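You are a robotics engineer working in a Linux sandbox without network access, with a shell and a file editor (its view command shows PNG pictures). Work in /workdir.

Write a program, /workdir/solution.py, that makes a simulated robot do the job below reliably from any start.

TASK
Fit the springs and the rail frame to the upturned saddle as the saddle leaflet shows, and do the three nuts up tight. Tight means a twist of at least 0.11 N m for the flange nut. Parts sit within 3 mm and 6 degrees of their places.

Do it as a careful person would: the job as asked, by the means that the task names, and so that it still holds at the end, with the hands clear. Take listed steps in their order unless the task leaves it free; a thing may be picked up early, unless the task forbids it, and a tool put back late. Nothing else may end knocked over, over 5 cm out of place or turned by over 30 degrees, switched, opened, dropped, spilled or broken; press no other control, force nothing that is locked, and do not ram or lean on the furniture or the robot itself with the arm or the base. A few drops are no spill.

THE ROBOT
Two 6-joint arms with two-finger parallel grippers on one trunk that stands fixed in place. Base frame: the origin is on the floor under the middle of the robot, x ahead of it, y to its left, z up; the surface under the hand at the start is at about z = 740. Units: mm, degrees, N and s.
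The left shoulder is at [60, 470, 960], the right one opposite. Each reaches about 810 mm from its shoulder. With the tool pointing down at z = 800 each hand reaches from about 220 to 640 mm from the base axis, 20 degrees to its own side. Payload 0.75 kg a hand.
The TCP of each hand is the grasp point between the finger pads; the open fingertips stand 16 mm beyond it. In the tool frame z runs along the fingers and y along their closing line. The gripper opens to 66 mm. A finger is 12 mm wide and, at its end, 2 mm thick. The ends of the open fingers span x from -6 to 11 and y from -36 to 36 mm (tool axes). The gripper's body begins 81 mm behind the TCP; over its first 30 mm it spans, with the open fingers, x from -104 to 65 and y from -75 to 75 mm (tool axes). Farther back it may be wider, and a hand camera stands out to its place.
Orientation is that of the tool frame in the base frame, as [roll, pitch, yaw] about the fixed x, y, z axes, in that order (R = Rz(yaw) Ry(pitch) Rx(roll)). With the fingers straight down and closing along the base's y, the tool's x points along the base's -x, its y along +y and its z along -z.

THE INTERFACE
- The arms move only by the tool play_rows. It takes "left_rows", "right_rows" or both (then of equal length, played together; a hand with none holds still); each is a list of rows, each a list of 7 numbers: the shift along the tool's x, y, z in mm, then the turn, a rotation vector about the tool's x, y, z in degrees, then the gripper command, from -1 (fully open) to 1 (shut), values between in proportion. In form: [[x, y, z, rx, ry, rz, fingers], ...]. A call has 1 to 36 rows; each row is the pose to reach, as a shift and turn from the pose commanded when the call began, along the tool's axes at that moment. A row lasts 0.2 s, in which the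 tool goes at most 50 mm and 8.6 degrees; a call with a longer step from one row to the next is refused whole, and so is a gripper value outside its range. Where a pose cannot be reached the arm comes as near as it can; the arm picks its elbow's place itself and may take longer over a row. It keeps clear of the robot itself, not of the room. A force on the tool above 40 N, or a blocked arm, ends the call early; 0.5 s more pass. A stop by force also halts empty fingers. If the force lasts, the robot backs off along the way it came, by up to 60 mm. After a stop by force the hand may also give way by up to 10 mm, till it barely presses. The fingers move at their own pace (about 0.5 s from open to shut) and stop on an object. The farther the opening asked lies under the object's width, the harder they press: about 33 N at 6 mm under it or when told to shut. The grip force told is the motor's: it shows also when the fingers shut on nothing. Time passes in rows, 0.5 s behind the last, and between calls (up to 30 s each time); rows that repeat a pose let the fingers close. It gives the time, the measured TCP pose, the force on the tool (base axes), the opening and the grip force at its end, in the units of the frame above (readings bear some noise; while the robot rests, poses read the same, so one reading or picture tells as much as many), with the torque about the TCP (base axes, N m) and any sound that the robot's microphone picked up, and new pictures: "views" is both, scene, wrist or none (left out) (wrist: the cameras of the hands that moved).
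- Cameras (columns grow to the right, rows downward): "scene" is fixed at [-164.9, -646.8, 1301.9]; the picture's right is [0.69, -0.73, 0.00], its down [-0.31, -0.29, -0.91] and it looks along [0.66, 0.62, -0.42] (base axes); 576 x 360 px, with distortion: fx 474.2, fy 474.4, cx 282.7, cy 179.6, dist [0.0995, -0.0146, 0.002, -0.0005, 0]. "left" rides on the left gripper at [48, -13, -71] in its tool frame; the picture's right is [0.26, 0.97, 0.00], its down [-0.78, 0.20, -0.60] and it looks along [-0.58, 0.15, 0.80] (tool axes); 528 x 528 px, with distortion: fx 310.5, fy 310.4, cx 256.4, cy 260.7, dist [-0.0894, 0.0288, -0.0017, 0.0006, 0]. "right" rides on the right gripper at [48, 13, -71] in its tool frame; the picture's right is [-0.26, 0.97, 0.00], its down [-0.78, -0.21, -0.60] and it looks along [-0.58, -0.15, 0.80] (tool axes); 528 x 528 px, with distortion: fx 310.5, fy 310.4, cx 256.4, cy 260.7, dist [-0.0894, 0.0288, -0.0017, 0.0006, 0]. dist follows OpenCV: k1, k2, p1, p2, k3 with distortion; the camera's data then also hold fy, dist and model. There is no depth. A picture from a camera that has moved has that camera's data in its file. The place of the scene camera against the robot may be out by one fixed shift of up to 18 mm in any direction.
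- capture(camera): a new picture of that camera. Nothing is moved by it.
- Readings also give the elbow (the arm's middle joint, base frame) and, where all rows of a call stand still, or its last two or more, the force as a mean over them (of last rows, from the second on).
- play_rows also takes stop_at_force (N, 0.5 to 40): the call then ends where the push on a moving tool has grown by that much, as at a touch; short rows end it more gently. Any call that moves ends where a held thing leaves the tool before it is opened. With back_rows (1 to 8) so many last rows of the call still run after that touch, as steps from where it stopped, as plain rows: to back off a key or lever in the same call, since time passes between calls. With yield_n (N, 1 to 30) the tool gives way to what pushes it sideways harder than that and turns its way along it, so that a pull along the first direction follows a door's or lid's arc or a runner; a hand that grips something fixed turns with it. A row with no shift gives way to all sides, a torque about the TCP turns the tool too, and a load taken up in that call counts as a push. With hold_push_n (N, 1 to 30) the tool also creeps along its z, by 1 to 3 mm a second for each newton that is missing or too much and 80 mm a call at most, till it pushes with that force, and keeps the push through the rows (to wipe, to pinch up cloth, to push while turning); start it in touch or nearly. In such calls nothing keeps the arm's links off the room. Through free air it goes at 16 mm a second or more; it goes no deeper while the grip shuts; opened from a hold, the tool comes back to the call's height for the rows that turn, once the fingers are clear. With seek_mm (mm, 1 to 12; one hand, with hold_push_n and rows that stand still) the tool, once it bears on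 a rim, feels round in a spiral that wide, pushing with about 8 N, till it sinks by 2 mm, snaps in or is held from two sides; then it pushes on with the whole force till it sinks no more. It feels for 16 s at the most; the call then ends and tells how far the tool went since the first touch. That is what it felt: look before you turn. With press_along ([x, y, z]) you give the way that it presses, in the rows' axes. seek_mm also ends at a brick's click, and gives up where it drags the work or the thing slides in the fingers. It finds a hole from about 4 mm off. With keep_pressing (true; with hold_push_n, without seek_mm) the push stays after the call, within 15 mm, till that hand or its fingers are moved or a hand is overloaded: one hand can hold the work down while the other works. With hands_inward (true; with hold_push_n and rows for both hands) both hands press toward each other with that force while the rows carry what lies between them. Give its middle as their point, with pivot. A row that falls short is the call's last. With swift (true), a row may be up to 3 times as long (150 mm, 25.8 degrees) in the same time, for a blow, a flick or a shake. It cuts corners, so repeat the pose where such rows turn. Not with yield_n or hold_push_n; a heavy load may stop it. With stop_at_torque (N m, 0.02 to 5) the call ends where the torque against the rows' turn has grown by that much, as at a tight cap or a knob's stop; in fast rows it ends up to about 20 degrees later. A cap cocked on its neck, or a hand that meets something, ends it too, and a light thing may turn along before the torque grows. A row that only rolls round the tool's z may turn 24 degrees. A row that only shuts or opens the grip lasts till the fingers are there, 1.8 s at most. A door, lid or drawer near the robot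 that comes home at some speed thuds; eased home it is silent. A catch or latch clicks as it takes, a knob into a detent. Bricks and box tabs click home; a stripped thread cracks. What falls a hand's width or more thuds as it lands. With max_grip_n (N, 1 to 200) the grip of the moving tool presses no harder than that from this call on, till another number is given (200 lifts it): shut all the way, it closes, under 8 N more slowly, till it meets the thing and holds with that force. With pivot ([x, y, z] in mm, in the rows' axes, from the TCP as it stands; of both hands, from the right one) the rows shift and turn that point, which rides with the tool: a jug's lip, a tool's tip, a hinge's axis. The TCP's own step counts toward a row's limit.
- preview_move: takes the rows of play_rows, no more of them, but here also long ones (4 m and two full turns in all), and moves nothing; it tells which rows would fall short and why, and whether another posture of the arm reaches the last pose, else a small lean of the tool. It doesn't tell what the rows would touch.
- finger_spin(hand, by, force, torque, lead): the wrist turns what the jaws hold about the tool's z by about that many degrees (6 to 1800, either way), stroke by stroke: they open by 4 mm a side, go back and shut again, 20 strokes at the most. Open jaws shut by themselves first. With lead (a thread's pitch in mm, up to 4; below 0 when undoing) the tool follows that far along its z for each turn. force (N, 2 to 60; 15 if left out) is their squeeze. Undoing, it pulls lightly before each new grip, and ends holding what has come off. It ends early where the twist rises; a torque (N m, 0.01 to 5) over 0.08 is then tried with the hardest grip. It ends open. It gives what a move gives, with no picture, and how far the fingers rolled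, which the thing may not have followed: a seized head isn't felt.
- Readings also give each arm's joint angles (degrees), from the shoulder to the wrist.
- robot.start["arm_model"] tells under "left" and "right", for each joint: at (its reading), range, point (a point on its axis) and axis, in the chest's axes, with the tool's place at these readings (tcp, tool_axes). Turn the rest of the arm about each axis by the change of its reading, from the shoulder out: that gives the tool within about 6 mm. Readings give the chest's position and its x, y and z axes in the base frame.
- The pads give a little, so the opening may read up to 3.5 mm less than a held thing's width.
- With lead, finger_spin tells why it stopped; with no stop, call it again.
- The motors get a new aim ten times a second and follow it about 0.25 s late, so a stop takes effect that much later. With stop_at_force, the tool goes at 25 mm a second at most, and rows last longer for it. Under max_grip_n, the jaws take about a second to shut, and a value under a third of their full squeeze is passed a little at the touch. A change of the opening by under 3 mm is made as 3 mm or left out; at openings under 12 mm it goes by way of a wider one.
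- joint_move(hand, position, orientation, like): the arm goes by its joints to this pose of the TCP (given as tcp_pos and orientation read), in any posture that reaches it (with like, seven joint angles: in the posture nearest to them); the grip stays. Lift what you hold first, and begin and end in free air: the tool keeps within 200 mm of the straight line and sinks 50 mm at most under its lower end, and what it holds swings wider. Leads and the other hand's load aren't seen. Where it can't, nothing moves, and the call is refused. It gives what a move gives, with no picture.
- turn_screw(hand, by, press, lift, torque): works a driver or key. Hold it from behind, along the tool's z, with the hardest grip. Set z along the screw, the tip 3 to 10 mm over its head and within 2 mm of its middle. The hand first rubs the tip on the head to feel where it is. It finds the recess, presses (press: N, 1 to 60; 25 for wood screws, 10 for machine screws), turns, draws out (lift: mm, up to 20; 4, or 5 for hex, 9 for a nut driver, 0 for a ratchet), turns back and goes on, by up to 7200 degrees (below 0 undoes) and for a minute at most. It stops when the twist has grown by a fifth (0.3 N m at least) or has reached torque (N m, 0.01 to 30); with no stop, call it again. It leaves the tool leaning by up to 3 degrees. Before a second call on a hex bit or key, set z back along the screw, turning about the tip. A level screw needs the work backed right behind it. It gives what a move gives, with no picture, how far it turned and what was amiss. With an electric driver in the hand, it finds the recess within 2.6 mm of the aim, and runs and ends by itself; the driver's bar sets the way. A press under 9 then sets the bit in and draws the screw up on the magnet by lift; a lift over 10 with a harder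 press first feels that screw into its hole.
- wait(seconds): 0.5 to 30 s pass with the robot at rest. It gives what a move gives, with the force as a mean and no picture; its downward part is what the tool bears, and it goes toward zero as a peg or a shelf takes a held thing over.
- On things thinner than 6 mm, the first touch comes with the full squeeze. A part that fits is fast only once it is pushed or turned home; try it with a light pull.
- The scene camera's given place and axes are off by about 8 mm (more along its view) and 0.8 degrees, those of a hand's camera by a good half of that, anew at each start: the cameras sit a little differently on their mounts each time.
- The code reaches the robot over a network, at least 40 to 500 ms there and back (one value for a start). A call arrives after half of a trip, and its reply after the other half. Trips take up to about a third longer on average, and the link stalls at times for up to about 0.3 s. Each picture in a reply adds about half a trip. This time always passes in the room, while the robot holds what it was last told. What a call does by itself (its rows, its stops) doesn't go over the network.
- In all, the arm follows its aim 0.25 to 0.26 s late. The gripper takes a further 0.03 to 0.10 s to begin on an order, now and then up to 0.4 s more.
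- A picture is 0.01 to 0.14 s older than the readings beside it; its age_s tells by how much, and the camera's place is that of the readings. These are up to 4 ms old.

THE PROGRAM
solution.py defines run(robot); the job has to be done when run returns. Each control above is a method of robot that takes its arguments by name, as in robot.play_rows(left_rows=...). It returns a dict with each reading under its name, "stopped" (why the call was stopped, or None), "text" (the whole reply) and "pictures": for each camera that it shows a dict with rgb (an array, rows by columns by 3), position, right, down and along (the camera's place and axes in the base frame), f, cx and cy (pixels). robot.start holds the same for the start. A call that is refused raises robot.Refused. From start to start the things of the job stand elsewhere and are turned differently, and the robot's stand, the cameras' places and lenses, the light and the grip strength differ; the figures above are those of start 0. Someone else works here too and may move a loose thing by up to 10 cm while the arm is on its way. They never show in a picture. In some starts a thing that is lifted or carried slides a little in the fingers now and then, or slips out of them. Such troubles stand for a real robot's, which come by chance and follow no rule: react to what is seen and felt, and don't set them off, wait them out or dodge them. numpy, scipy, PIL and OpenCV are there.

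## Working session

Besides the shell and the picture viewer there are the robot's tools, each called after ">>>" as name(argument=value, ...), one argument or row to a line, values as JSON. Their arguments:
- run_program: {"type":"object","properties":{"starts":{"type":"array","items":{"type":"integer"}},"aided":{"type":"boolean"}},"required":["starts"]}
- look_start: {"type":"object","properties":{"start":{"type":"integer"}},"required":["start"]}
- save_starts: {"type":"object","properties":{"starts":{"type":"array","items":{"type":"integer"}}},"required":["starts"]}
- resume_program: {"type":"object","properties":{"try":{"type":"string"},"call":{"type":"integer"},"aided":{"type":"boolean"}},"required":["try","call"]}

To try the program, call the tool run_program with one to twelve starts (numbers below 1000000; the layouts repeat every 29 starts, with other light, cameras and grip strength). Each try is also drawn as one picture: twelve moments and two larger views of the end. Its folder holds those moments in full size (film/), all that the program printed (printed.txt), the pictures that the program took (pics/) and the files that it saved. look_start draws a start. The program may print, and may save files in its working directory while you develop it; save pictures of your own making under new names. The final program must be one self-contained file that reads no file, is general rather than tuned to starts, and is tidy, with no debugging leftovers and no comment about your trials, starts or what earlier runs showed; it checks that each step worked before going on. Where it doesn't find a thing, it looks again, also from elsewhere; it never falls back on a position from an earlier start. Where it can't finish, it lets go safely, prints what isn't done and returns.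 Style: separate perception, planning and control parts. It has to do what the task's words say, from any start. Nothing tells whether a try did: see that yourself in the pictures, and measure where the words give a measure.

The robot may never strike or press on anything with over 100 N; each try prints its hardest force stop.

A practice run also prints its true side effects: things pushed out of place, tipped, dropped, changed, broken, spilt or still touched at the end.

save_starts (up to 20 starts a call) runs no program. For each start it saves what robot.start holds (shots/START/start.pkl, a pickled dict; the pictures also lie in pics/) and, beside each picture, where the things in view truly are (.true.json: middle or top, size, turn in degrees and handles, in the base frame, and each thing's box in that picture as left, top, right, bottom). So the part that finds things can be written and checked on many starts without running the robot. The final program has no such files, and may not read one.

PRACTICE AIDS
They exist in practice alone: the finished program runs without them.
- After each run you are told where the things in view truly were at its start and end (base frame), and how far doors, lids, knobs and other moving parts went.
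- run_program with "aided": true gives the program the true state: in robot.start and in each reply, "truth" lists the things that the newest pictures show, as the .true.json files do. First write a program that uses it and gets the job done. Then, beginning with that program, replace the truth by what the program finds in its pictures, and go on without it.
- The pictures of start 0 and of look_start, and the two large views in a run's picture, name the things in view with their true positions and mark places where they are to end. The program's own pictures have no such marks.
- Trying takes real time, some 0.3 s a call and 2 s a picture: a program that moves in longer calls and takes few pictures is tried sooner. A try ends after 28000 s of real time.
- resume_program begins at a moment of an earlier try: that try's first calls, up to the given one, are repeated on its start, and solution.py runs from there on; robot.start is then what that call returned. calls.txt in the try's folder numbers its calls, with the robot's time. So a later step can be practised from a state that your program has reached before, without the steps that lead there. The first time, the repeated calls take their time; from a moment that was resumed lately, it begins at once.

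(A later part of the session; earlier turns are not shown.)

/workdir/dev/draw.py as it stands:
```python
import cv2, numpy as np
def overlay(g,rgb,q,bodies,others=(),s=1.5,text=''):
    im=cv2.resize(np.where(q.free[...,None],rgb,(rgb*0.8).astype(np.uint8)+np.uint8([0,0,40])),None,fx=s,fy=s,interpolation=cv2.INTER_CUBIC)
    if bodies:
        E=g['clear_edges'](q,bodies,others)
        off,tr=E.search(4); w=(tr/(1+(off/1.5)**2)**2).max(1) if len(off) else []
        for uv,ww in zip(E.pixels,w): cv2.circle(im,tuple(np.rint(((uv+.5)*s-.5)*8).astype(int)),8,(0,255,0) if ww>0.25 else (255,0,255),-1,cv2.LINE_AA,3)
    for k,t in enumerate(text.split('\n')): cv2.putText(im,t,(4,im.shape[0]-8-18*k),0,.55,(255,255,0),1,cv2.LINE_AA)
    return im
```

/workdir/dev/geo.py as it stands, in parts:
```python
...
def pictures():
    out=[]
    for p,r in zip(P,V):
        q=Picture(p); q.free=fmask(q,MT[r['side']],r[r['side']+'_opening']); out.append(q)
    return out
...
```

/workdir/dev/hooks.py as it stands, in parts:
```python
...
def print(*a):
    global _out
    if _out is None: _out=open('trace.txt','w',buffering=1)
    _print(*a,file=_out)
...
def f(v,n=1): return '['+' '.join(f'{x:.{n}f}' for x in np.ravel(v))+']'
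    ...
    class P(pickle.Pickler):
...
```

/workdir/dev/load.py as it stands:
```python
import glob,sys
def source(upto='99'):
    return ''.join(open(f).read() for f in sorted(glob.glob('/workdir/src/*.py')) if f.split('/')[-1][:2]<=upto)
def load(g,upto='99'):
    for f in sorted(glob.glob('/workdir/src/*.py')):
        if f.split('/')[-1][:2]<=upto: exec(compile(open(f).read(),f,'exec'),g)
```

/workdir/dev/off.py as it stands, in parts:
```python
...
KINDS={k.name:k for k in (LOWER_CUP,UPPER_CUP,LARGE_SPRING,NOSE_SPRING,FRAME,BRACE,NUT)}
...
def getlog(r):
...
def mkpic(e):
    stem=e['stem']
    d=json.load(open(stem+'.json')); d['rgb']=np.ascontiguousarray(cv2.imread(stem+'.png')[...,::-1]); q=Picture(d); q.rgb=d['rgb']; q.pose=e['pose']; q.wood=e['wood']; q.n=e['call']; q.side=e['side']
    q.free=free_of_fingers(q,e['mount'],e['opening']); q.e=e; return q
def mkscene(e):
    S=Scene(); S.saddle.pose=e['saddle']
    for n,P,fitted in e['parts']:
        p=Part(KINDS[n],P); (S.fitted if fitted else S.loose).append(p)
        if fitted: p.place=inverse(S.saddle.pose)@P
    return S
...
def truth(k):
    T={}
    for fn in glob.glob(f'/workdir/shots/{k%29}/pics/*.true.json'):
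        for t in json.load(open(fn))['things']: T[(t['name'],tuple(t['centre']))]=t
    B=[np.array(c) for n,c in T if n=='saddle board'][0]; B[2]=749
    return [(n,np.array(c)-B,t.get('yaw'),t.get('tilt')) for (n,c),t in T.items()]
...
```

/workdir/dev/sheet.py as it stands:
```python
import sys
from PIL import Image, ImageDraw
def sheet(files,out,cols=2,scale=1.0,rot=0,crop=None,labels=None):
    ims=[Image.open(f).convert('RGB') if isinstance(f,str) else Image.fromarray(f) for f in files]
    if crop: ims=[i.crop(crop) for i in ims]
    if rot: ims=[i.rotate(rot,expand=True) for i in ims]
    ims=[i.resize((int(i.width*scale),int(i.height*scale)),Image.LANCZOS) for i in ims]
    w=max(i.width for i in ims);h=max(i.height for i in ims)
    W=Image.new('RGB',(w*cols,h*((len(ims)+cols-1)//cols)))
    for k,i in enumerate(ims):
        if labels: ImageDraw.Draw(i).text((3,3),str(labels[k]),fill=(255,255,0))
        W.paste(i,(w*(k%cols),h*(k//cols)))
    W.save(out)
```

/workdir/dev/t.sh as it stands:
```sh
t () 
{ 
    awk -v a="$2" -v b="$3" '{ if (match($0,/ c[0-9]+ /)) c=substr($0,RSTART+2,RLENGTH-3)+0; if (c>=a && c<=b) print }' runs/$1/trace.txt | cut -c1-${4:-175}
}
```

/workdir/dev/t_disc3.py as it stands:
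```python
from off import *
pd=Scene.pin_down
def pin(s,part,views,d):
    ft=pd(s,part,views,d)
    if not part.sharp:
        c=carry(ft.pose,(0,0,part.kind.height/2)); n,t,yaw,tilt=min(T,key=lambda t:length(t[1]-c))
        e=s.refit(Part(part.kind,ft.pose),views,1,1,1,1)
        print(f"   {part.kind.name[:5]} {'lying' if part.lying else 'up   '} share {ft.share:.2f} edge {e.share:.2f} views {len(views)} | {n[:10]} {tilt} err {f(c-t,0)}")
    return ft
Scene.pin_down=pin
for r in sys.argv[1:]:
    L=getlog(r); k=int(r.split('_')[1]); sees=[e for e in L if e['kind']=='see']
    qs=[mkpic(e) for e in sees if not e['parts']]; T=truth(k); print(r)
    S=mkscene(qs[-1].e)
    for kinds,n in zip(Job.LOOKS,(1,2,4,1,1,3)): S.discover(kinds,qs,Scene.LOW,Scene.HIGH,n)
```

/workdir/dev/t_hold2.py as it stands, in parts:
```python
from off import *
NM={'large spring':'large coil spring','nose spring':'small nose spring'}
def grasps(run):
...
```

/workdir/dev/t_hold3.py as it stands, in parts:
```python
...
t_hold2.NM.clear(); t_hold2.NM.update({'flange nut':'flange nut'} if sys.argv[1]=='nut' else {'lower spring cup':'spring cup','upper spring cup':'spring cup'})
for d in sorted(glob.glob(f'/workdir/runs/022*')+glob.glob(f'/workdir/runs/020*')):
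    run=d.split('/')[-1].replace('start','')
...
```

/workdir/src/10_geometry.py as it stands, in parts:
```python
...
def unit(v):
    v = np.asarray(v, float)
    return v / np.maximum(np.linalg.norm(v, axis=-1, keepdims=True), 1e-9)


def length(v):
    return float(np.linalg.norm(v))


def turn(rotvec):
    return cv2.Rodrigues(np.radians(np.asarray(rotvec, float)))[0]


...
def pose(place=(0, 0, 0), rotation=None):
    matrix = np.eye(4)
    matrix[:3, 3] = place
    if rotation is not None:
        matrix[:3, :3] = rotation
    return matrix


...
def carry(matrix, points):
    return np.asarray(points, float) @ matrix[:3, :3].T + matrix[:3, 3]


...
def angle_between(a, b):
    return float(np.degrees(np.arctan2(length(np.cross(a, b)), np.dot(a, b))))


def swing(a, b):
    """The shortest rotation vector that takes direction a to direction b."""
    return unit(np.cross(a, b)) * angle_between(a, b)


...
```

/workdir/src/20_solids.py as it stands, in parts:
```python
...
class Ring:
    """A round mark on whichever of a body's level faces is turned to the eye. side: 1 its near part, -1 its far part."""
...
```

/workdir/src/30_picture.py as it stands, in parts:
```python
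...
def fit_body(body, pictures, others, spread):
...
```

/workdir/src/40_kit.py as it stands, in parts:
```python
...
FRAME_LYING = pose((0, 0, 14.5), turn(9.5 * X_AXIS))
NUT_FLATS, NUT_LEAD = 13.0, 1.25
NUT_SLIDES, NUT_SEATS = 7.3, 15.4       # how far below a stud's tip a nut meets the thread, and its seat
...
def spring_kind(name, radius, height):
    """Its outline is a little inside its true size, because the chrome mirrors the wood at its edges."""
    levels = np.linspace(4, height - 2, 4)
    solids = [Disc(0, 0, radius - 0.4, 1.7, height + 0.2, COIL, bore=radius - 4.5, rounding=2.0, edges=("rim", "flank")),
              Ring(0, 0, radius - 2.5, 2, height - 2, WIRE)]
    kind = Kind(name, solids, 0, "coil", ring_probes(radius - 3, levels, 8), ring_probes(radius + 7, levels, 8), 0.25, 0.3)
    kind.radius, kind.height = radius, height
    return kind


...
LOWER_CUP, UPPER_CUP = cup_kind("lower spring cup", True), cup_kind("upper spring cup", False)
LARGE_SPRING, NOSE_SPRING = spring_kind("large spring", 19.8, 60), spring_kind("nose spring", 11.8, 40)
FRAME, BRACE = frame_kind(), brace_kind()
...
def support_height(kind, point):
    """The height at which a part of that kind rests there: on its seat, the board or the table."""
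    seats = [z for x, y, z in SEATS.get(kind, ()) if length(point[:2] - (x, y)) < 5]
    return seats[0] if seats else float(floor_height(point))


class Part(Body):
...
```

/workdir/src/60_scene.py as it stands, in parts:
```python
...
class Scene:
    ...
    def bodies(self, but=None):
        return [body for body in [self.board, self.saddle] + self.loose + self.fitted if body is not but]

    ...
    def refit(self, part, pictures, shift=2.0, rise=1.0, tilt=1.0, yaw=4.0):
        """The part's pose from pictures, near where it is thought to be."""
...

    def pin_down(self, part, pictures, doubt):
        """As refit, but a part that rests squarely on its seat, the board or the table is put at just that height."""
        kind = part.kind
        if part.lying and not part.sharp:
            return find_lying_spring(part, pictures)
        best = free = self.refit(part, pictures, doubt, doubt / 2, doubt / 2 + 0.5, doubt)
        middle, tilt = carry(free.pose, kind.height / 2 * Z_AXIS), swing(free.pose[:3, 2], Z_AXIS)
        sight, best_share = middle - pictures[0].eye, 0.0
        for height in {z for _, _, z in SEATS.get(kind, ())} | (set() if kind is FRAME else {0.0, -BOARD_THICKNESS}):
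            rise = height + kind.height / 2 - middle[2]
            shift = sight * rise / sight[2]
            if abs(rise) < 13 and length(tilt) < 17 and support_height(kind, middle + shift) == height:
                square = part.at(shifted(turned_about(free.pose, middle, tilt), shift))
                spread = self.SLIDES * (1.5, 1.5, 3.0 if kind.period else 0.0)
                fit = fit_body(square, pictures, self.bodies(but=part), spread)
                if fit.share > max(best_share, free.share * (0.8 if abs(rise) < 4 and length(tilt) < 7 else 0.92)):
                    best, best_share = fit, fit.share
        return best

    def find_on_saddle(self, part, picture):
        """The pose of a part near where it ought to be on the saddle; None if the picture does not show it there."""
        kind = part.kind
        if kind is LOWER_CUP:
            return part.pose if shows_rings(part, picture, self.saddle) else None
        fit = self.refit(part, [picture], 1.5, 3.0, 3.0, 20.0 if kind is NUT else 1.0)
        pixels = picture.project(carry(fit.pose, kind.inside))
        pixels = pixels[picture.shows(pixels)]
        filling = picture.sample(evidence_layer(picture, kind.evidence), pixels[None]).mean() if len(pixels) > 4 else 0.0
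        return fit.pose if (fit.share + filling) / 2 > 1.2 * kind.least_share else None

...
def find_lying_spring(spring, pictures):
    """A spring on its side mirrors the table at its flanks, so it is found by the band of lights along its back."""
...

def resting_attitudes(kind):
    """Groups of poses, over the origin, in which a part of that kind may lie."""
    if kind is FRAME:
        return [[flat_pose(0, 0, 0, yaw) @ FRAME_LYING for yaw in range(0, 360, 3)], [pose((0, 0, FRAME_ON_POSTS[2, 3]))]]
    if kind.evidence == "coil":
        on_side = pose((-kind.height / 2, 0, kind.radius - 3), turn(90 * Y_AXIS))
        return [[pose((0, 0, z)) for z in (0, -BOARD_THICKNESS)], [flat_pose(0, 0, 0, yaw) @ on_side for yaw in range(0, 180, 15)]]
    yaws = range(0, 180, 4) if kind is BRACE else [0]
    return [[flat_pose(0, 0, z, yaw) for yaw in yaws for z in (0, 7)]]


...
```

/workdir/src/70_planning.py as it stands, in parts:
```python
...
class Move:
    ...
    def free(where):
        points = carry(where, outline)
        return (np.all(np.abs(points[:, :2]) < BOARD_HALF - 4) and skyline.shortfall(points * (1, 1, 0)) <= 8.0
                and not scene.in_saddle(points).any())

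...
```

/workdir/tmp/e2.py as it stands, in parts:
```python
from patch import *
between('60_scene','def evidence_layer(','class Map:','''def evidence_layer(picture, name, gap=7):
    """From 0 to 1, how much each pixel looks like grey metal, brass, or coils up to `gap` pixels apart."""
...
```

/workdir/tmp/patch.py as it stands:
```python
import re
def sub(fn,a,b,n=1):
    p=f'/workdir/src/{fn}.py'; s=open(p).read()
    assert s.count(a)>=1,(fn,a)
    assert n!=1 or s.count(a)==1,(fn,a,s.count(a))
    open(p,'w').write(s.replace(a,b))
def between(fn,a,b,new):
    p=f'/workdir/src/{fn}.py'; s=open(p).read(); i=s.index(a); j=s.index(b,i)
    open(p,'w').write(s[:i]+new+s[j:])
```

```bash
cd /workdir; cp -r src old/src_022; cat > tmp/e3.py <<'E'
from patch import *
between('60_scene','    def pin_down(','    def find_on_saddle(','''    def pin_down(self, part, pictures, doubt):
        """As refit, but a part that rests in one of the usual ways is put just so: a picture tells depth poorly."""
        if part.lying and not part.sharp:
            return find_lying_spring(part, pictures)
        best = free = self.refit(part, pictures, doubt, doubt / 2, doubt / 2 + 0.5, doubt)
        spread, best_share = self.SLIDES * (1.5, 1.5, 3.0 if part.kind.period else 0.0), 0.0
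        for where in resting_poses(Part(part.kind, free.pose), pictures[0].eye):
            rise, tilt = abs(where[2, 3] - free.pose[2, 3]), angle_between(where[:3, 2], free.pose[:3, 2])
            needed = 0.6 if not part.sharp else 0.8 if rise < 4 and tilt < 7 else 0.92
            if rise < 15 and tilt < (17 if part.sharp else 28):
                fit = fit_body(part.at(where), pictures, self.bodies(but=part), spread)
                if fit.share > max(best_share, needed * free.share):
                    best, best_share = fit, fit.share
        return best

''')
sub('60_scene','def resting_attitudes(kind):','''def resting_poses(part, eye):
    """Poses of rest that look like the part's own from the eye: square on a support, or leaning off the board's edge."""
    kind = part.kind
    mark = kind.height * (0.5 if part.sharp else 1.0) * Z_AXIS      # the point of it that is seen best
    sight, upright = carry(part.pose, mark) - eye, turn(swing(part.pose[:3, 2], Z_AXIS)) @ part.pose[:3, :3]

    def on_sight(rotation, z):
        lever = rotation @ mark
        return pose(eye + sight * (z + lever[2] - eye[2]) / sight[2] - lever, rotation)

    def overhang(where):
        return np.r_[where[:2, 3] - np.clip(where[:2, 3], -BOARD_HALF, BOARD_HALF), 0]

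    for z in {z for _, _, z in SEATS.get(kind, ())} | (set() if kind is FRAME else {0.0, -BOARD_THICKNESS}):
        where = on_sight(upright, z)
        if support_height(kind, where[:3, 3]) == z and (z >= 0 or length(overhang(where)) > kind.radius - 3):
            yield where
    if kind is LARGE_SPRING:
        away = unit(overhang(on_sight(upright, -6)))
        where = on_sight(turn(LEAN * np.cross(Z_AXIS, away)) @ upright, kind.radius * np.sin(np.radians(LEAN)) - BOARD_THICKNESS)
        if 5 < length(overhang(where)) < kind.radius + 3:
            yield where


def resting_attitudes(kind):''')
sub('40_kit','NUT_FLATS, NUT_LEAD =','LEAN = 14.5     # of a large spring that stands with one side on the board and the other on the table\nNUT_FLATS, NUT_LEAD =')
E
cd tmp; python3 e3.py; cd ../dev; cat > t_pick.py <<'E'
from off import *
import off
NM={'large spring':'large coil spring','nose spring':'small nose spring'}
if len(sys.argv)>1:
    dz=float(sys.argv[1]); nh=float(sys.argv[2])
    for k,h in ((LARGE_SPRING,60),(NOSE_SPRING,nh)):
        k.solids[1].high=h-dz; k.solids[0].high=h+.2; k.height=h
ALL=[]
for d in sorted(glob.glob(f'/workdir/runs/022*')+glob.glob(f'/workdir/runs/020*')):
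    run=d.split('/')[-1].replace('start',''); L=getlog(run); sees={e['call']:e for e in L if e['kind']=='see'}; calls={e['call']:e for e in L if e['kind']=='call'}
    fits=[e for e in L if e['kind']=='fit' and e['by']=='refit' and e['name'] and e['name'][0] in NM]; seen=set()
    B=[np.array(t['centre'],float) for e in calls.values() for t in (e['reply'].get('truth') or []) if t['name']=='saddle board'][0]; B[2]=749
    for a,b in zip(fits,fits[1:]):
        if b['call']!=a['call']+1 or a['start'][2,3]>15 or abs(a['start'][2,2])<.7 or a['call'] not in sees or b['call'] not in sees: continue
        kind=KINDS[a['name'][0]]; P=a['start']
        T=[t for t in calls[b['call']]['reply']['truth'] if t['name']==NM[kind.name]]
        if not T: continue
        for e,doubt in ((sees[a['call']],4.0),(sees[b['call']],1.5)):
            q=mkpic(e); S=mkscene(e); p=min([p for p in S.loose if p.kind is kind],key=lambda p:length(p.pose[:3,3]-P[:3,3])); p.pose=P
            ft=S.pin_down(p,[q],doubt); P=ft.pose
        c=carry(P,(0,0,kind.height/2)); t=min(T,key=lambda t:length(t['centre']-B-c)); er=c-(t['centre']-B); fw=unit((c-q.eye)*(1,1,0)); view=angle_between(q.eye-c,Z_AXIS)
        ALL.append((kind is NOSE_SPRING,view,er@fw,er@np.cross(Z_AXIS,fw),er[2],ft.share))
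        if length(er)>2.2 or t.get('tilt',0)%180: print(f"{run:7} c{b['call']:<3} {kind.name[:4]} view {view:.0f} err {f(ALL[-1][2:5])} share {ft.share:.2f} tilt {angle_between(P[:3,2],Z_AXIS):.0f} ({t.get('tilt',0)})")
A=np.array(ALL)
for k in (0,1): M=A[A[:,0]==k]; print(k,len(M),'median',f(np.median(M[:,1:],0),2),'mad',f(1.48*np.median(np.abs(M-np.median(M,0)),0)[2:5],2),'min share %.2f'%M[:,5].min())
E
(python3 t_pick.py 2 40 > ../tmp/a.txt &); python3 t_pick.py 0.9 40.6; sleep 3; cat ../tmp/a.txt
```

```text
Traceback (most recent call last):
  File "/workdir/dev/t_pick.py", line 25, in <module>
    for k in (0,1): M=A[A[:,0]==k]; print(k,len(M),'median',f(np.median(M[:,1:],0),2),'mad',f(1.48*np.median(np.abs(M-np.median(M,0)),0)[2:5],2),'min share %.2f'%M[:,5].min())
                        ~^^^^^
IndexError: too many indices for array: array is 1-dimensional, but 2 were indexed
Traceback (most recent call last):
  File "/workdir/dev/t_pick.py", line 25, in <module>
    for k in (0,1): M=A[A[:,0]==k]; print(k,len(M),'median',f(np.median(M[:,1:],0),2),'mad',f(1.48*np.median(np.abs(M-np.median(M,0)),0)[2:5],2),'min share %.2f'%M[:,5].min())
                        ~^^^^^
IndexError: too many indices for array: array is 1-dimensional, but 2 were indexed
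```

```bash
cd /workdir/dev; sed -i "s/^    fits=\[e for e in L if e\['kind'\]=='fit' and e\['by'\]=='refit' and e\['name'\] and e\['name'\]\[0\] in NM\]; seen=set()/    fits=list({e['call']:e for e in L[::-1] if e['kind']=='fit' and e['by']=='pin_down' and e['name'] and e['name'][0] in NM}.values())[::-1]/" t_pick.py; (python3 t_pick.py 2 40 > ../tmp/a.txt &); python3 t_pick.py 0.9 40.6; sleep 3; cat ../tmp/a.txt
```

```text
020_14  c43  larg view 45 err [-4.7 0.4 -0.0] share 0.44 tilt 0 (0)
022_1   c52  larg view 47 err [2.2 -0.6 -0.0] share 0.67 tilt 0 (0)
022_3   c198 nose view 31 err [-3.5 -5.9 9.3] share 0.21 tilt 0 (90)
022_39  c56  larg view 18 err [-0.4 2.7 0.0] share 0.56 tilt 0 (0)
022_45  c70  larg view 15 err [-2.6 1.4 0.0] share 0.54 tilt 15 (15)
022_51  c60  larg view 30 err [2.3 1.8 0.0] share 0.51 tilt 0 (0)
022_54  c46  larg view 56 err [-4.2 2.1 0.0] share 0.39 tilt 0 (0)
022_54  c126 nose view 26 err [-7.0 -1.4 9.3] share 0.33 tilt 0 (90)
0 27 median [33.63 0.07 0.60 0.00 0.59] mad [0.95 1.11 0.00] min share 0.39
1 18 median [33.02 -0.22 -0.04 0.30 0.67] mad [0.75 0.84 0.00] min share 0.21
020_7   c124 nose view 58 err [2.2 0.0 0.0] share 0.66 tilt 0 (0)
022_1   c52  larg view 48 err [2.5 -0.5 0.0] share 0.60 tilt 0 (0)
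022_3   c198 nose view 32 err [-2.5 -5.4 9.0] share 0.20 tilt 0 (90)
022_39  c56  larg view 18 err [0.1 2.7 0.0] share 0.55 tilt 0 (0)
022_45  c70  larg view 15 err [-2.5 1.4 0.0] share 0.54 tilt 15 (15)
022_51  c60  larg view 31 err [2.8 0.8 0.0] share 0.45 tilt 0 (0)
022_54  c83  larg view 54 err [3.0 -0.4 0.0] share 0.62 tilt 0 (0)
022_54  c126 nose view 26 err [-6.0 -1.6 9.0] share 0.32 tilt 0 (90)
022_63  c61  larg view 23 err [1.7 1.5 0.0] share 0.57 tilt 0 (0)
0 27 median [33.70 0.25 0.50 0.00 0.57] mad [0.94 0.92 0.00] min share 0.45
1 18 median [33.06 0.66 -0.06 0.00 0.68] mad [1.01 0.81 0.00] min share 0.20
```

```bash
cd /workdir; cat > tmp/e4.py <<'E'
from patch import *
sub('60_scene','spread, best_share = self.SLIDES * (1.5, 1.5, 3.0 if part.kind.period else 0.0), 0.0','''shift, best_share = 1.5 if part.sharp else 3.0, 0.0
        spread = self.SLIDES * (shift, shift, 3.0 if part.kind.period else 0.0)''')
sub('40_kit','Ring(0, 0, radius - 2.5, 2, height - 2, WIRE)','Ring(0, 0, radius - 2.5, 1, height - 1, WIRE)')
sub('40_kit','spring_kind("nose spring", 11.8, 40)','spring_kind("nose spring", 11.8, 40.5)')
E
cd tmp; python3 e4.py; cd ../dev; (python3 t_pick.py > ../tmp/a.txt &); python3 t_disc3.py 022_54 | grep nose; grep -n "JOB survey\|FOUND nose\|PLAN nose\|SAY" ../runs/022_start54/trace.txt | cut -c1-150 | head -20; sleep 20; cat ../tmp/a.txt
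```

```text
   large up    share 0.20 edge 0.21 views 1 | small nose 90 err [9 6 23]
   nose  up    share 0.37 edge 0.38 views 1 | small nose 90 err [-5 7 9]
   nose  up    share 0.31 edge 0.32 views 1 | small nose 90 err [5 -6 9]
   nose  lying share 0.59 edge 0.46 views 1 | small nose 90 err [0 1 1]
   nose  lying share 0.59 edge 0.44 views 1 | small nose 90 err [0 1 1]
2:JOB survey c0 t0 rt1
33:  FOUND nose spring [-187.5 388.7 -9.0] [-0 -0 -0]
482:PLAN nose spring left cost 0.1+0.0 pitch 0->0 yaw -50->-70 from [-187.5 388.7 -9.0] to [-132.0 136.0 0.0]
493:SAY c128 t388 rt617 Setback: the nose spring is not held rightly.
498:JOB survey c130 t393 rt621
518:  FOUND nose spring [-175.0 373.7 -9.0] [-0 0 0]
523:PLAN nose spring left cost 0.0+0.0 pitch 0->0 yaw -30->-70 from [-175.0 373.7 -9.0] to [-132.0 136.0 0.0]
528:SAY c141 t447 rt686 Setback: the nose spring is not where it was.
532:JOB survey c142 t450 rt689
552:  FOUND nose spring [-168.1 364.9 2.8] [-99 44 99]
557:PLAN nose spring left cost 1.5+2.3 pitch 36->55 yaw -41->-30 from [-194.7 394.8 2.8] to [-132.0 -17.0 0.0]
573:SAY c160 t518 rt759 Setback: the left arm was stopped on its way.
579:JOB survey c163 t524 rt763
599:  FOUND nose spring [-185.4 340.8 -2.9] [-4 -1 -0]
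604:PLAN nose spring left cost 0.1+0.0 pitch 4->0 yaw -50->-70 from [-185.4 340.8 -2.9] to [-132.0 136.0 0.0]
642:PLAN nose spring right cost 0.1+0.0 pitch 0->0 yaw 100->30 from [-132.0 135.6 -0.0] to [-27.4 -89.0 22.7]
1372:SAY c470 t1533 rt3094 Setback: a flange nut is stuck above its seat.
1415:SAY c491 t1592 rt3180 The saddle is assembled and its three nuts are tight.
022_1   c52  larg view 47 err [2.3 -0.6 -0.0] share 0.67 tilt 0 (0)
022_3   c198 nose view 29 err [-7.5 4.1 9.2] share 0.42 tilt 0 (90)
022_39  c56  larg view 18 err [-0.4 2.6 0.0] share 0.56 tilt 0 (0)
022_45  c70  larg view 15 err [-2.6 1.5 0.0] share 0.54 tilt 14 (15)
022_51  c60  larg view 31 err [2.4 1.8 0.0] share 0.51 tilt 0 (0)
022_54  c126 nose view 26 err [-6.9 -1.0 9.2] share 0.34 tilt 0 (90)
0 27 median [33.64 0.16 0.61 0.00 0.59] mad [0.91 1.23 0.00] min share 0.49
1 18 median [33.04 0.03 -0.00 0.25 0.68] mad [0.80 0.84 0.00] min share 0.34
```

```bash
cd /workdir; source dev/t.sh; t 022_start54 151 163 210 | grep -v "fit(\|FOUND"; echo; t 022_start39 136 143 210 | grep -v "fit(\|FOUND"
```

```text
  r c151 t481 rt716 tip [-142.6 -303.3 199.0] err [0.4 0.9 -1.4 0.1 0.2 0.0] q [6 -87 108 -1 73 0] F [5 2 -0] tw -0.01 op 66.0
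  see#151 right share 0.77 n 787 d [-0.1 -0.3 -0.1 -0.1 0.0 0.1] |u| 0.5 sd [0.42 0.45 0.48] saddle [-1.6 1.4 -0.2]
  r c152 t498 rt740 tip [-172.9 -242.0 238.9] err [-0.2 -0.5 -2.6 -0.1 0.3 -0.1] q [21 -96 108 -1 77 21] F [4 1 0] tw 0.01 op 66.0
PLAN nose spring left cost 1.5+2.3 pitch 36->55 yaw -41->-30 from [-194.7 394.8 2.8] to [-132.0 -17.0 0.0]
  l c153 t502 rt743 tip [-181.2 380.5 55.0] err [-1.6 1.9 0.5 0.2 0.1 0.2] q [-48 -42 81 7 88 -11] F [-2 2 -3] tw -0.00 op 66.0
  see#153 left share 0.98 n 33 d [-0.1 0.5 0.0 0.1 0.0 0.0] |u| 0.3 sd [1.09 0.51 1.29] saddle [-1.6 1.4 -0.2]
  l c154 t504 rt746 tip [-179.4 378.0 19.1] err [0.8 -0.0 1.7 -0.1 -0.1 -0.1] q [-47 -37 80 6 84 -13] F [-2 2 -1] tw -0.01 op 36.0
  see#154 left share 0.98 n 8 d [-0.0 0.1 0.0 0.0 0.0 0.0] |u| 0.1 sd [1.14 0.48 1.28] saddle [-1.6 1.4 -0.2]
  l c155 t507 rt748 tip [-180.0 377.3 1.1] err [0.6 -0.5 1.6 -0.1 -0.1 0.1] q [-48 -35 80 7 82 -11] F [2 -3 -2] tw -0.01 op 36.0
  l c156 t509 rt749 tip [-179.8 376.8 0.5] err [0.7 -1.0 1.1 -0.2 -0.2 -0.2] q [-48 -35 80 7 81 -11] F [4 -2 -1] tw -0.02 op 35.9
  l c157 t511 rt751 tip [-180.2 376.8 0.6] err [0.4 -1.0 1.2 -0.2 -0.3 0.0] q [-48 -35 80 7 81 -12] F [-1 1 -1] tw 0.00 op 36.0
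  set_opening 0 c158 t512 rt752 -> 22.4 gf 24.3
  l c159 t515 rt755 tip [-178.9 375.7 31.7] err [1.3 -0.9 1.1 -0.1 -0.4 0.2] q [-48 -39 80 7 85 -11] F [4 -4 -2] tw -0.00 op 22.4
  see#159 left share 0.96 n 4 d [-0.1 0.2 0.0 0.0 0.0 0.0] |u| 0.2 sd [1.13 0.53 1.29] saddle [-1.6 1.4 -0.2]
    IN HAND hold [1.7 -0.5 -4.9 0.2 -3.8 -1.0]
   c160 TEXT {} stopped in row 7 (left hand): the held thing left the tool; the commanded pose is now the measured one |  []
  l c160 t518 rt759 tip [-165.3 267.2 78.2] err [-31.9 275.2 17.8 52.2 36.8 2.8] q [-61 -41 70 17 82 -32] F [-0 0 -0] tw -0.01 op 0.0 STOPPED
SAY c160 t518 rt759 Setback: the left arm was stopped on its way.
JOB recover c160 t518 rt759
  set_opening 14.0 c161 t520 rt760 -> 14.0 gf 0.1
  l c162 t522 rt763 tip [-165.9 269.1 131.9] err [-0.5 1.8 -3.3 0.6 0.2 0.2] q [-61 -46 67 17 90 -30] F [2 -3 -1] tw -0.02 op 14.0
  jump l c163 t524 rt763 tip [-166.4 268.3 131.4] err [-0.4 -0.7 -0.4 -0.2 0.1 0.0]
STEP fit nose spring on the nose stud c163 t524 rt763
JOB survey c163 t524 rt763

  r c136 t413 rt644 tip [-75.9 -309.9 40.0] err [-0.4 -0.3 0.8 -0.2 -0.1 0.2] q [8 -65 121 36 36 34] F [0 -0 -0] tw 0.04 op 40.8
  see#136 right share 0.71 n 334 d [-0.6 -0.2 -0.5 0.0 0.0 0.0] |u| 1.0 sd [0.20 0.25 0.12] saddle [-0.6 0.2 -0.1]
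  r c137 t416 rt646 tip [-74.4 -309.8 22.0] err [1.0 -0.2 0.6 -0.2 -0.1 -0.2] q [8 -62 121 39 33 31] F [-4 -0 -2] tw -0.05 op 40.8
  set_opening 0 c138 t417 rt648 -> 28.6 gf 25.3
  r c139 t420 rt652 tip [-74.0 -308.6 52.9] err [-0.1 0.2 0.4 0.1 -0.2 0.4] q [8 -67 121 34 38 36] F [0 1 -4] tw 0.03 op 28.6
  see#139 right share 0.92 n 62 d [0.1 -0.1 0.0 0.0 -0.0 -0.1] |u| 0.2 sd [0.38 0.35 0.21] saddle [-0.6 0.2 -0.1]
    IN HAND hold [0.5 -0.1 0.7 0.1 0.3 -0.1]
   c140 TEXT {} stopped in row 9 (right hand): the held thing left the tool; the commanded pose is now the measured one |  []
  r c140 t423 rt656 tip [-67.1 -264.8 111.4] err [-27.3 -268.2 -26.6 -14.7 -22.4 159.8] q [17 -72 111 24 50 21] F [1 1 0] tw 0.03 op 0.0 STOPPED
SAY c140 t423 rt656 Setback: the right arm was stopped on its way.
JOB recover c140 t423 rt656
  set_opening 14.0 c141 t425 rt657 -> 14.0 gf 0.1
  r c142 t427 rt659 tip [-67.9 -265.9 133.6] err [-0.7 -0.7 -1.4 -0.2 0.4 -0.0] q [17 -75 109 22 54 23] F [1 1 -1] tw 0.03 op 14.0
  jump r c143 t428 rt660 tip [-67.9 -265.9 133.6] err [0.0 0.0 0.0 0.0 -0.0 0.0]
STEP fit rail frame c143 t428 rt660
JOB survey c143 t428 rt660
```

```bash
cd /workdir; for d in runs/022_*; do awk -v n=${d#runs/022_start} '/^STROKES/{s=$2" p"$4; k=0} /STROKE whole/{k++; h=$7} /TIGHTEN/{tw=""; op=""} /turn_on/{tw=tw" "$6; op=op" "$8} /TIGHT (True|False)/{printf "%s %s strokes %d h %s %s tw%s | op %s..%s\n", n,s,k,h,$2,tw,substr(op,1,5),substr(op,length(op)-4)} /ON SADDLE flange/{if(s) print "      ",$5,$6,$7,$8,$9,$10}' $d/trace.txt; done | cut -c1-190 | sed 's/ 0\./ ./g' | paste -sd' ' | sed 's/ \([0-9]* \(left\|right\)\)/\n\1/g; s/   */ /g'
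```

```text
1 right p27 strokes 38 h .49 True tw .03 .16 .13 .13 .23 .14 .16 .14 .15 .20 .18 .23 .22 .19 .19 .21 .26 .28 | op 13.2.. 13.2 [-0.6 -0.0 .9 1.4 -0.1 4.9]
1 right p3 strokes 14 h .48 False tw .14 .15 .15 .14 .16 .14 .21 .18 .18 .21 .17 .22 .23 .23 .19 .20 .24 .22 .25 | op 13.2.. 13.2
1 right p3 strokes 15 h .07 True tw .15 .28 .35 | op 13.2.. 13.2 [0.7 -0.8 1.6 -1.5 -0.6 3.2]
1 right p0 strokes 11 h .64 True tw .09 .21 .20 .30 .29 | op 13.2.. 13.2 [0.7 -0.7 2.4 -1.1 -0.6 4.6]
3 left p0 strokes 10 h 1.00 False tw .12 .14 .11 .13 .16 .15 .14 .12 .15 .18 .11 .16 .17 .12 .14 .19 .14 .17 .21 | op 13.2.. 13.2
3 left p0 strokes 11 h .39 True tw .18 .24 .23 .23 .22 .23 .31 | op 13.2.. 13.6 [-0.2 -0.5 1.1 -1.3 .3 4.7]
3 left p0 strokes 11 h .65 True tw .26 .32 | op 13.2.. 13.6 [-0.0 -0.2 .4 -1.9 -0.0 2.9]
3 right p0 strokes 11 h .77 True tw .15 .24 .23 .28 | op 13.2.. 13.6 [0.4 -0.5 1.0 -0.6 -1.1 6.5]
39 left p12 strokes 39 h .18 False tw .10 .09 .03 .01 -0.01 .01 -0.01 | op 15.1.. 14.6
39 left p12 strokes 40 h .11 True tw .05 .16 .24 .15 | op 13.2.. 13.8 [-0.2 .2 .9 -0.1 1.0 7.5]
39 left p0 strokes 11 h .63 True tw .21 .24 .24 .22 .24 .23 .27 .29 | op 13.2.. 13.5 [0.1 .1 -0.0 -1.6 -0.6 3.4]
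39 right p0 strokes 11 h .61 True tw .26 .31 | op 13.2.. 13.5 [0.6 -0.6 2.6 -0.9 -1.8 7.2]
45 right p0 strokes 11 h .61 True tw .09 .14 .16 .18 .17 .18 .23 .14 .23 .18 .23 .21 .21 .20 .20 .30 | op 13.3.. 13.4 [0.1 -0.5 1.2 -0.4 1.3 2.0]
45 right p0 strokes 11 h .59 False tw .15 .10 .08 .11 .13 .13 .16 .14 .14 .14 .20 .16 .17 .20 .17 .17 .17 .19 .28 | op 13.4.. 13.4
45 right p0 strokes 12 h .28 True tw .23 .33 | op 13.4.. 13.4 [0.1 -0.5 .9 -1.5 -0.1 1.0]
45 right p0 strokes 11 h .62 True tw .30 .35 | op 13.4.. 13.4 [0.4 -0.9 2.4 -1.1 1.7 3.0]
51 right p30 strokes 39 h .29 True tw .13 .21 .21 .20 .15 .25 .24 .25 .25 .27 | op 13.1.. 13.6 [-0.2 -0.2 .5 2.0 -0.0 9.4]
51 right p3 strokes 19 h .61 True tw .26 .37 | op 13.2.. 13.3 [-0.2 -0.5 .7 -1.3 1.3 4.3]
51 right p0 strokes 11 h .59 True tw .07 .16 .20 .20 .30 | op 13.1.. 13.3 [0.5 -1.0 3.3 -2.4 .2 4.1] [-1.0 -1.0 2.2 -2.1 -0.0 4.6]
51 right p24 strokes 2 h 3.55 True tw .17 .21 .20 .21 .23 .29 | op 13.1.. 13.5 [-0.8 -1.5 .0 -1.1 .9 6.1]
54 right p15 strokes 39 h .28 True tw .10 .16 .27 .15 .15 .17 .17 .19 | op 13.3.. 14.3 [-0.3 -0.5 .8 .5 .5 11.5]
54 right p0 strokes 11 h .60 True tw .18 .17 .21 .25 .24 .25 .21 .27 .28 | op 13.3.. 13.4 [0.4 -0.6 1.6 -1.1 .3 5.1]
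54 right p0 strokes 11 h .63 True tw .13 .25 .29 | op 13.3.. 13.5 [0.5 -0.9 2.9 -0.6 -0.5 8.4] [-0.7 -0.3 1.6 -0.2 -1.4 2.0]
54 right p27 strokes 2 h 3.31 True tw .27 .25 | op 13.4.. 13.4 [-0.0 -0.3 -0.4 -1.3 1.6 5.2]
60 right p27 strokes 38 h .50 False tw .02 .09 .10 .11 .05 .11 .11 .15 .18 .14 .15 .23 .13 .17 .18 .16 .24 .21 | op 13.3.. 13.3
60 right p27 strokes 39 h .26 True tw .19 .22 .24 .22 .28 | op 13.3.. 13.6 [-0.1 -0.1 .1 1.3 1.0 7.9]
60 right p0 strokes 11 h .61 True tw .13 .16 .16 .20 .18 .17 .19 .17 .18 .17 .19 .20 .23 .23 .24 .24 .26 .26 | op 13.3.. 13.3 [-0.1 -0.3 .9 -1.2 .6 3.1]
60 right p0 strokes 11 h .62 True tw .05 .17 .25 .31 | op 13.3.. 13.6 [0.7 -0.9 3.4 -0.2 -1.1 9.2] [-0.5 -0.5 1.5 .4 .8 5.4]
60 right p24 strokes 1 h 3.80 False tw .20 .19 .26 .08 .12 .05 | op 13.0..6 .0
60 right p24 strokes 2 h 2.73 False tw .07 .13 .22 .16 .19 .13 .14 .11 .17 | op 13.3.. 14.9
60 right p24 strokes 3 h 2.63 True tw .07 .20 .37 | op 13.3.. 13.6 [-0.0 -0.8 -0.9 -0.8 .0 8.9]
63 left p15 strokes 39 h .28 True tw .16 .21 .26 .23 .29 | op 13.0.. 13.5 [-1.0 -0.0 1.9 -0.3 .8 5.0]
63 left p0 strokes 12 h .21 False tw .10 .09 .11 .11 .10 .12 .15 .14 .13 .20 .21 .14 .15 .15 .16 .15 .17 .21 .23 | op 13.0.. 13.3
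63 left p0 strokes 13 h .00 True tw .16 .20 .23 .24 .31 | op 13.0.. 13.3 [-0.0 -0.4 1.5 -1.9 -1.5 3.2]
63 right p18 strokes 37 h .69 True tw .15 .15 .22 .25 .27 | op 13.3.. 13.5 [-1.1 -0.3 2.0 .0 .5 6.1]
```

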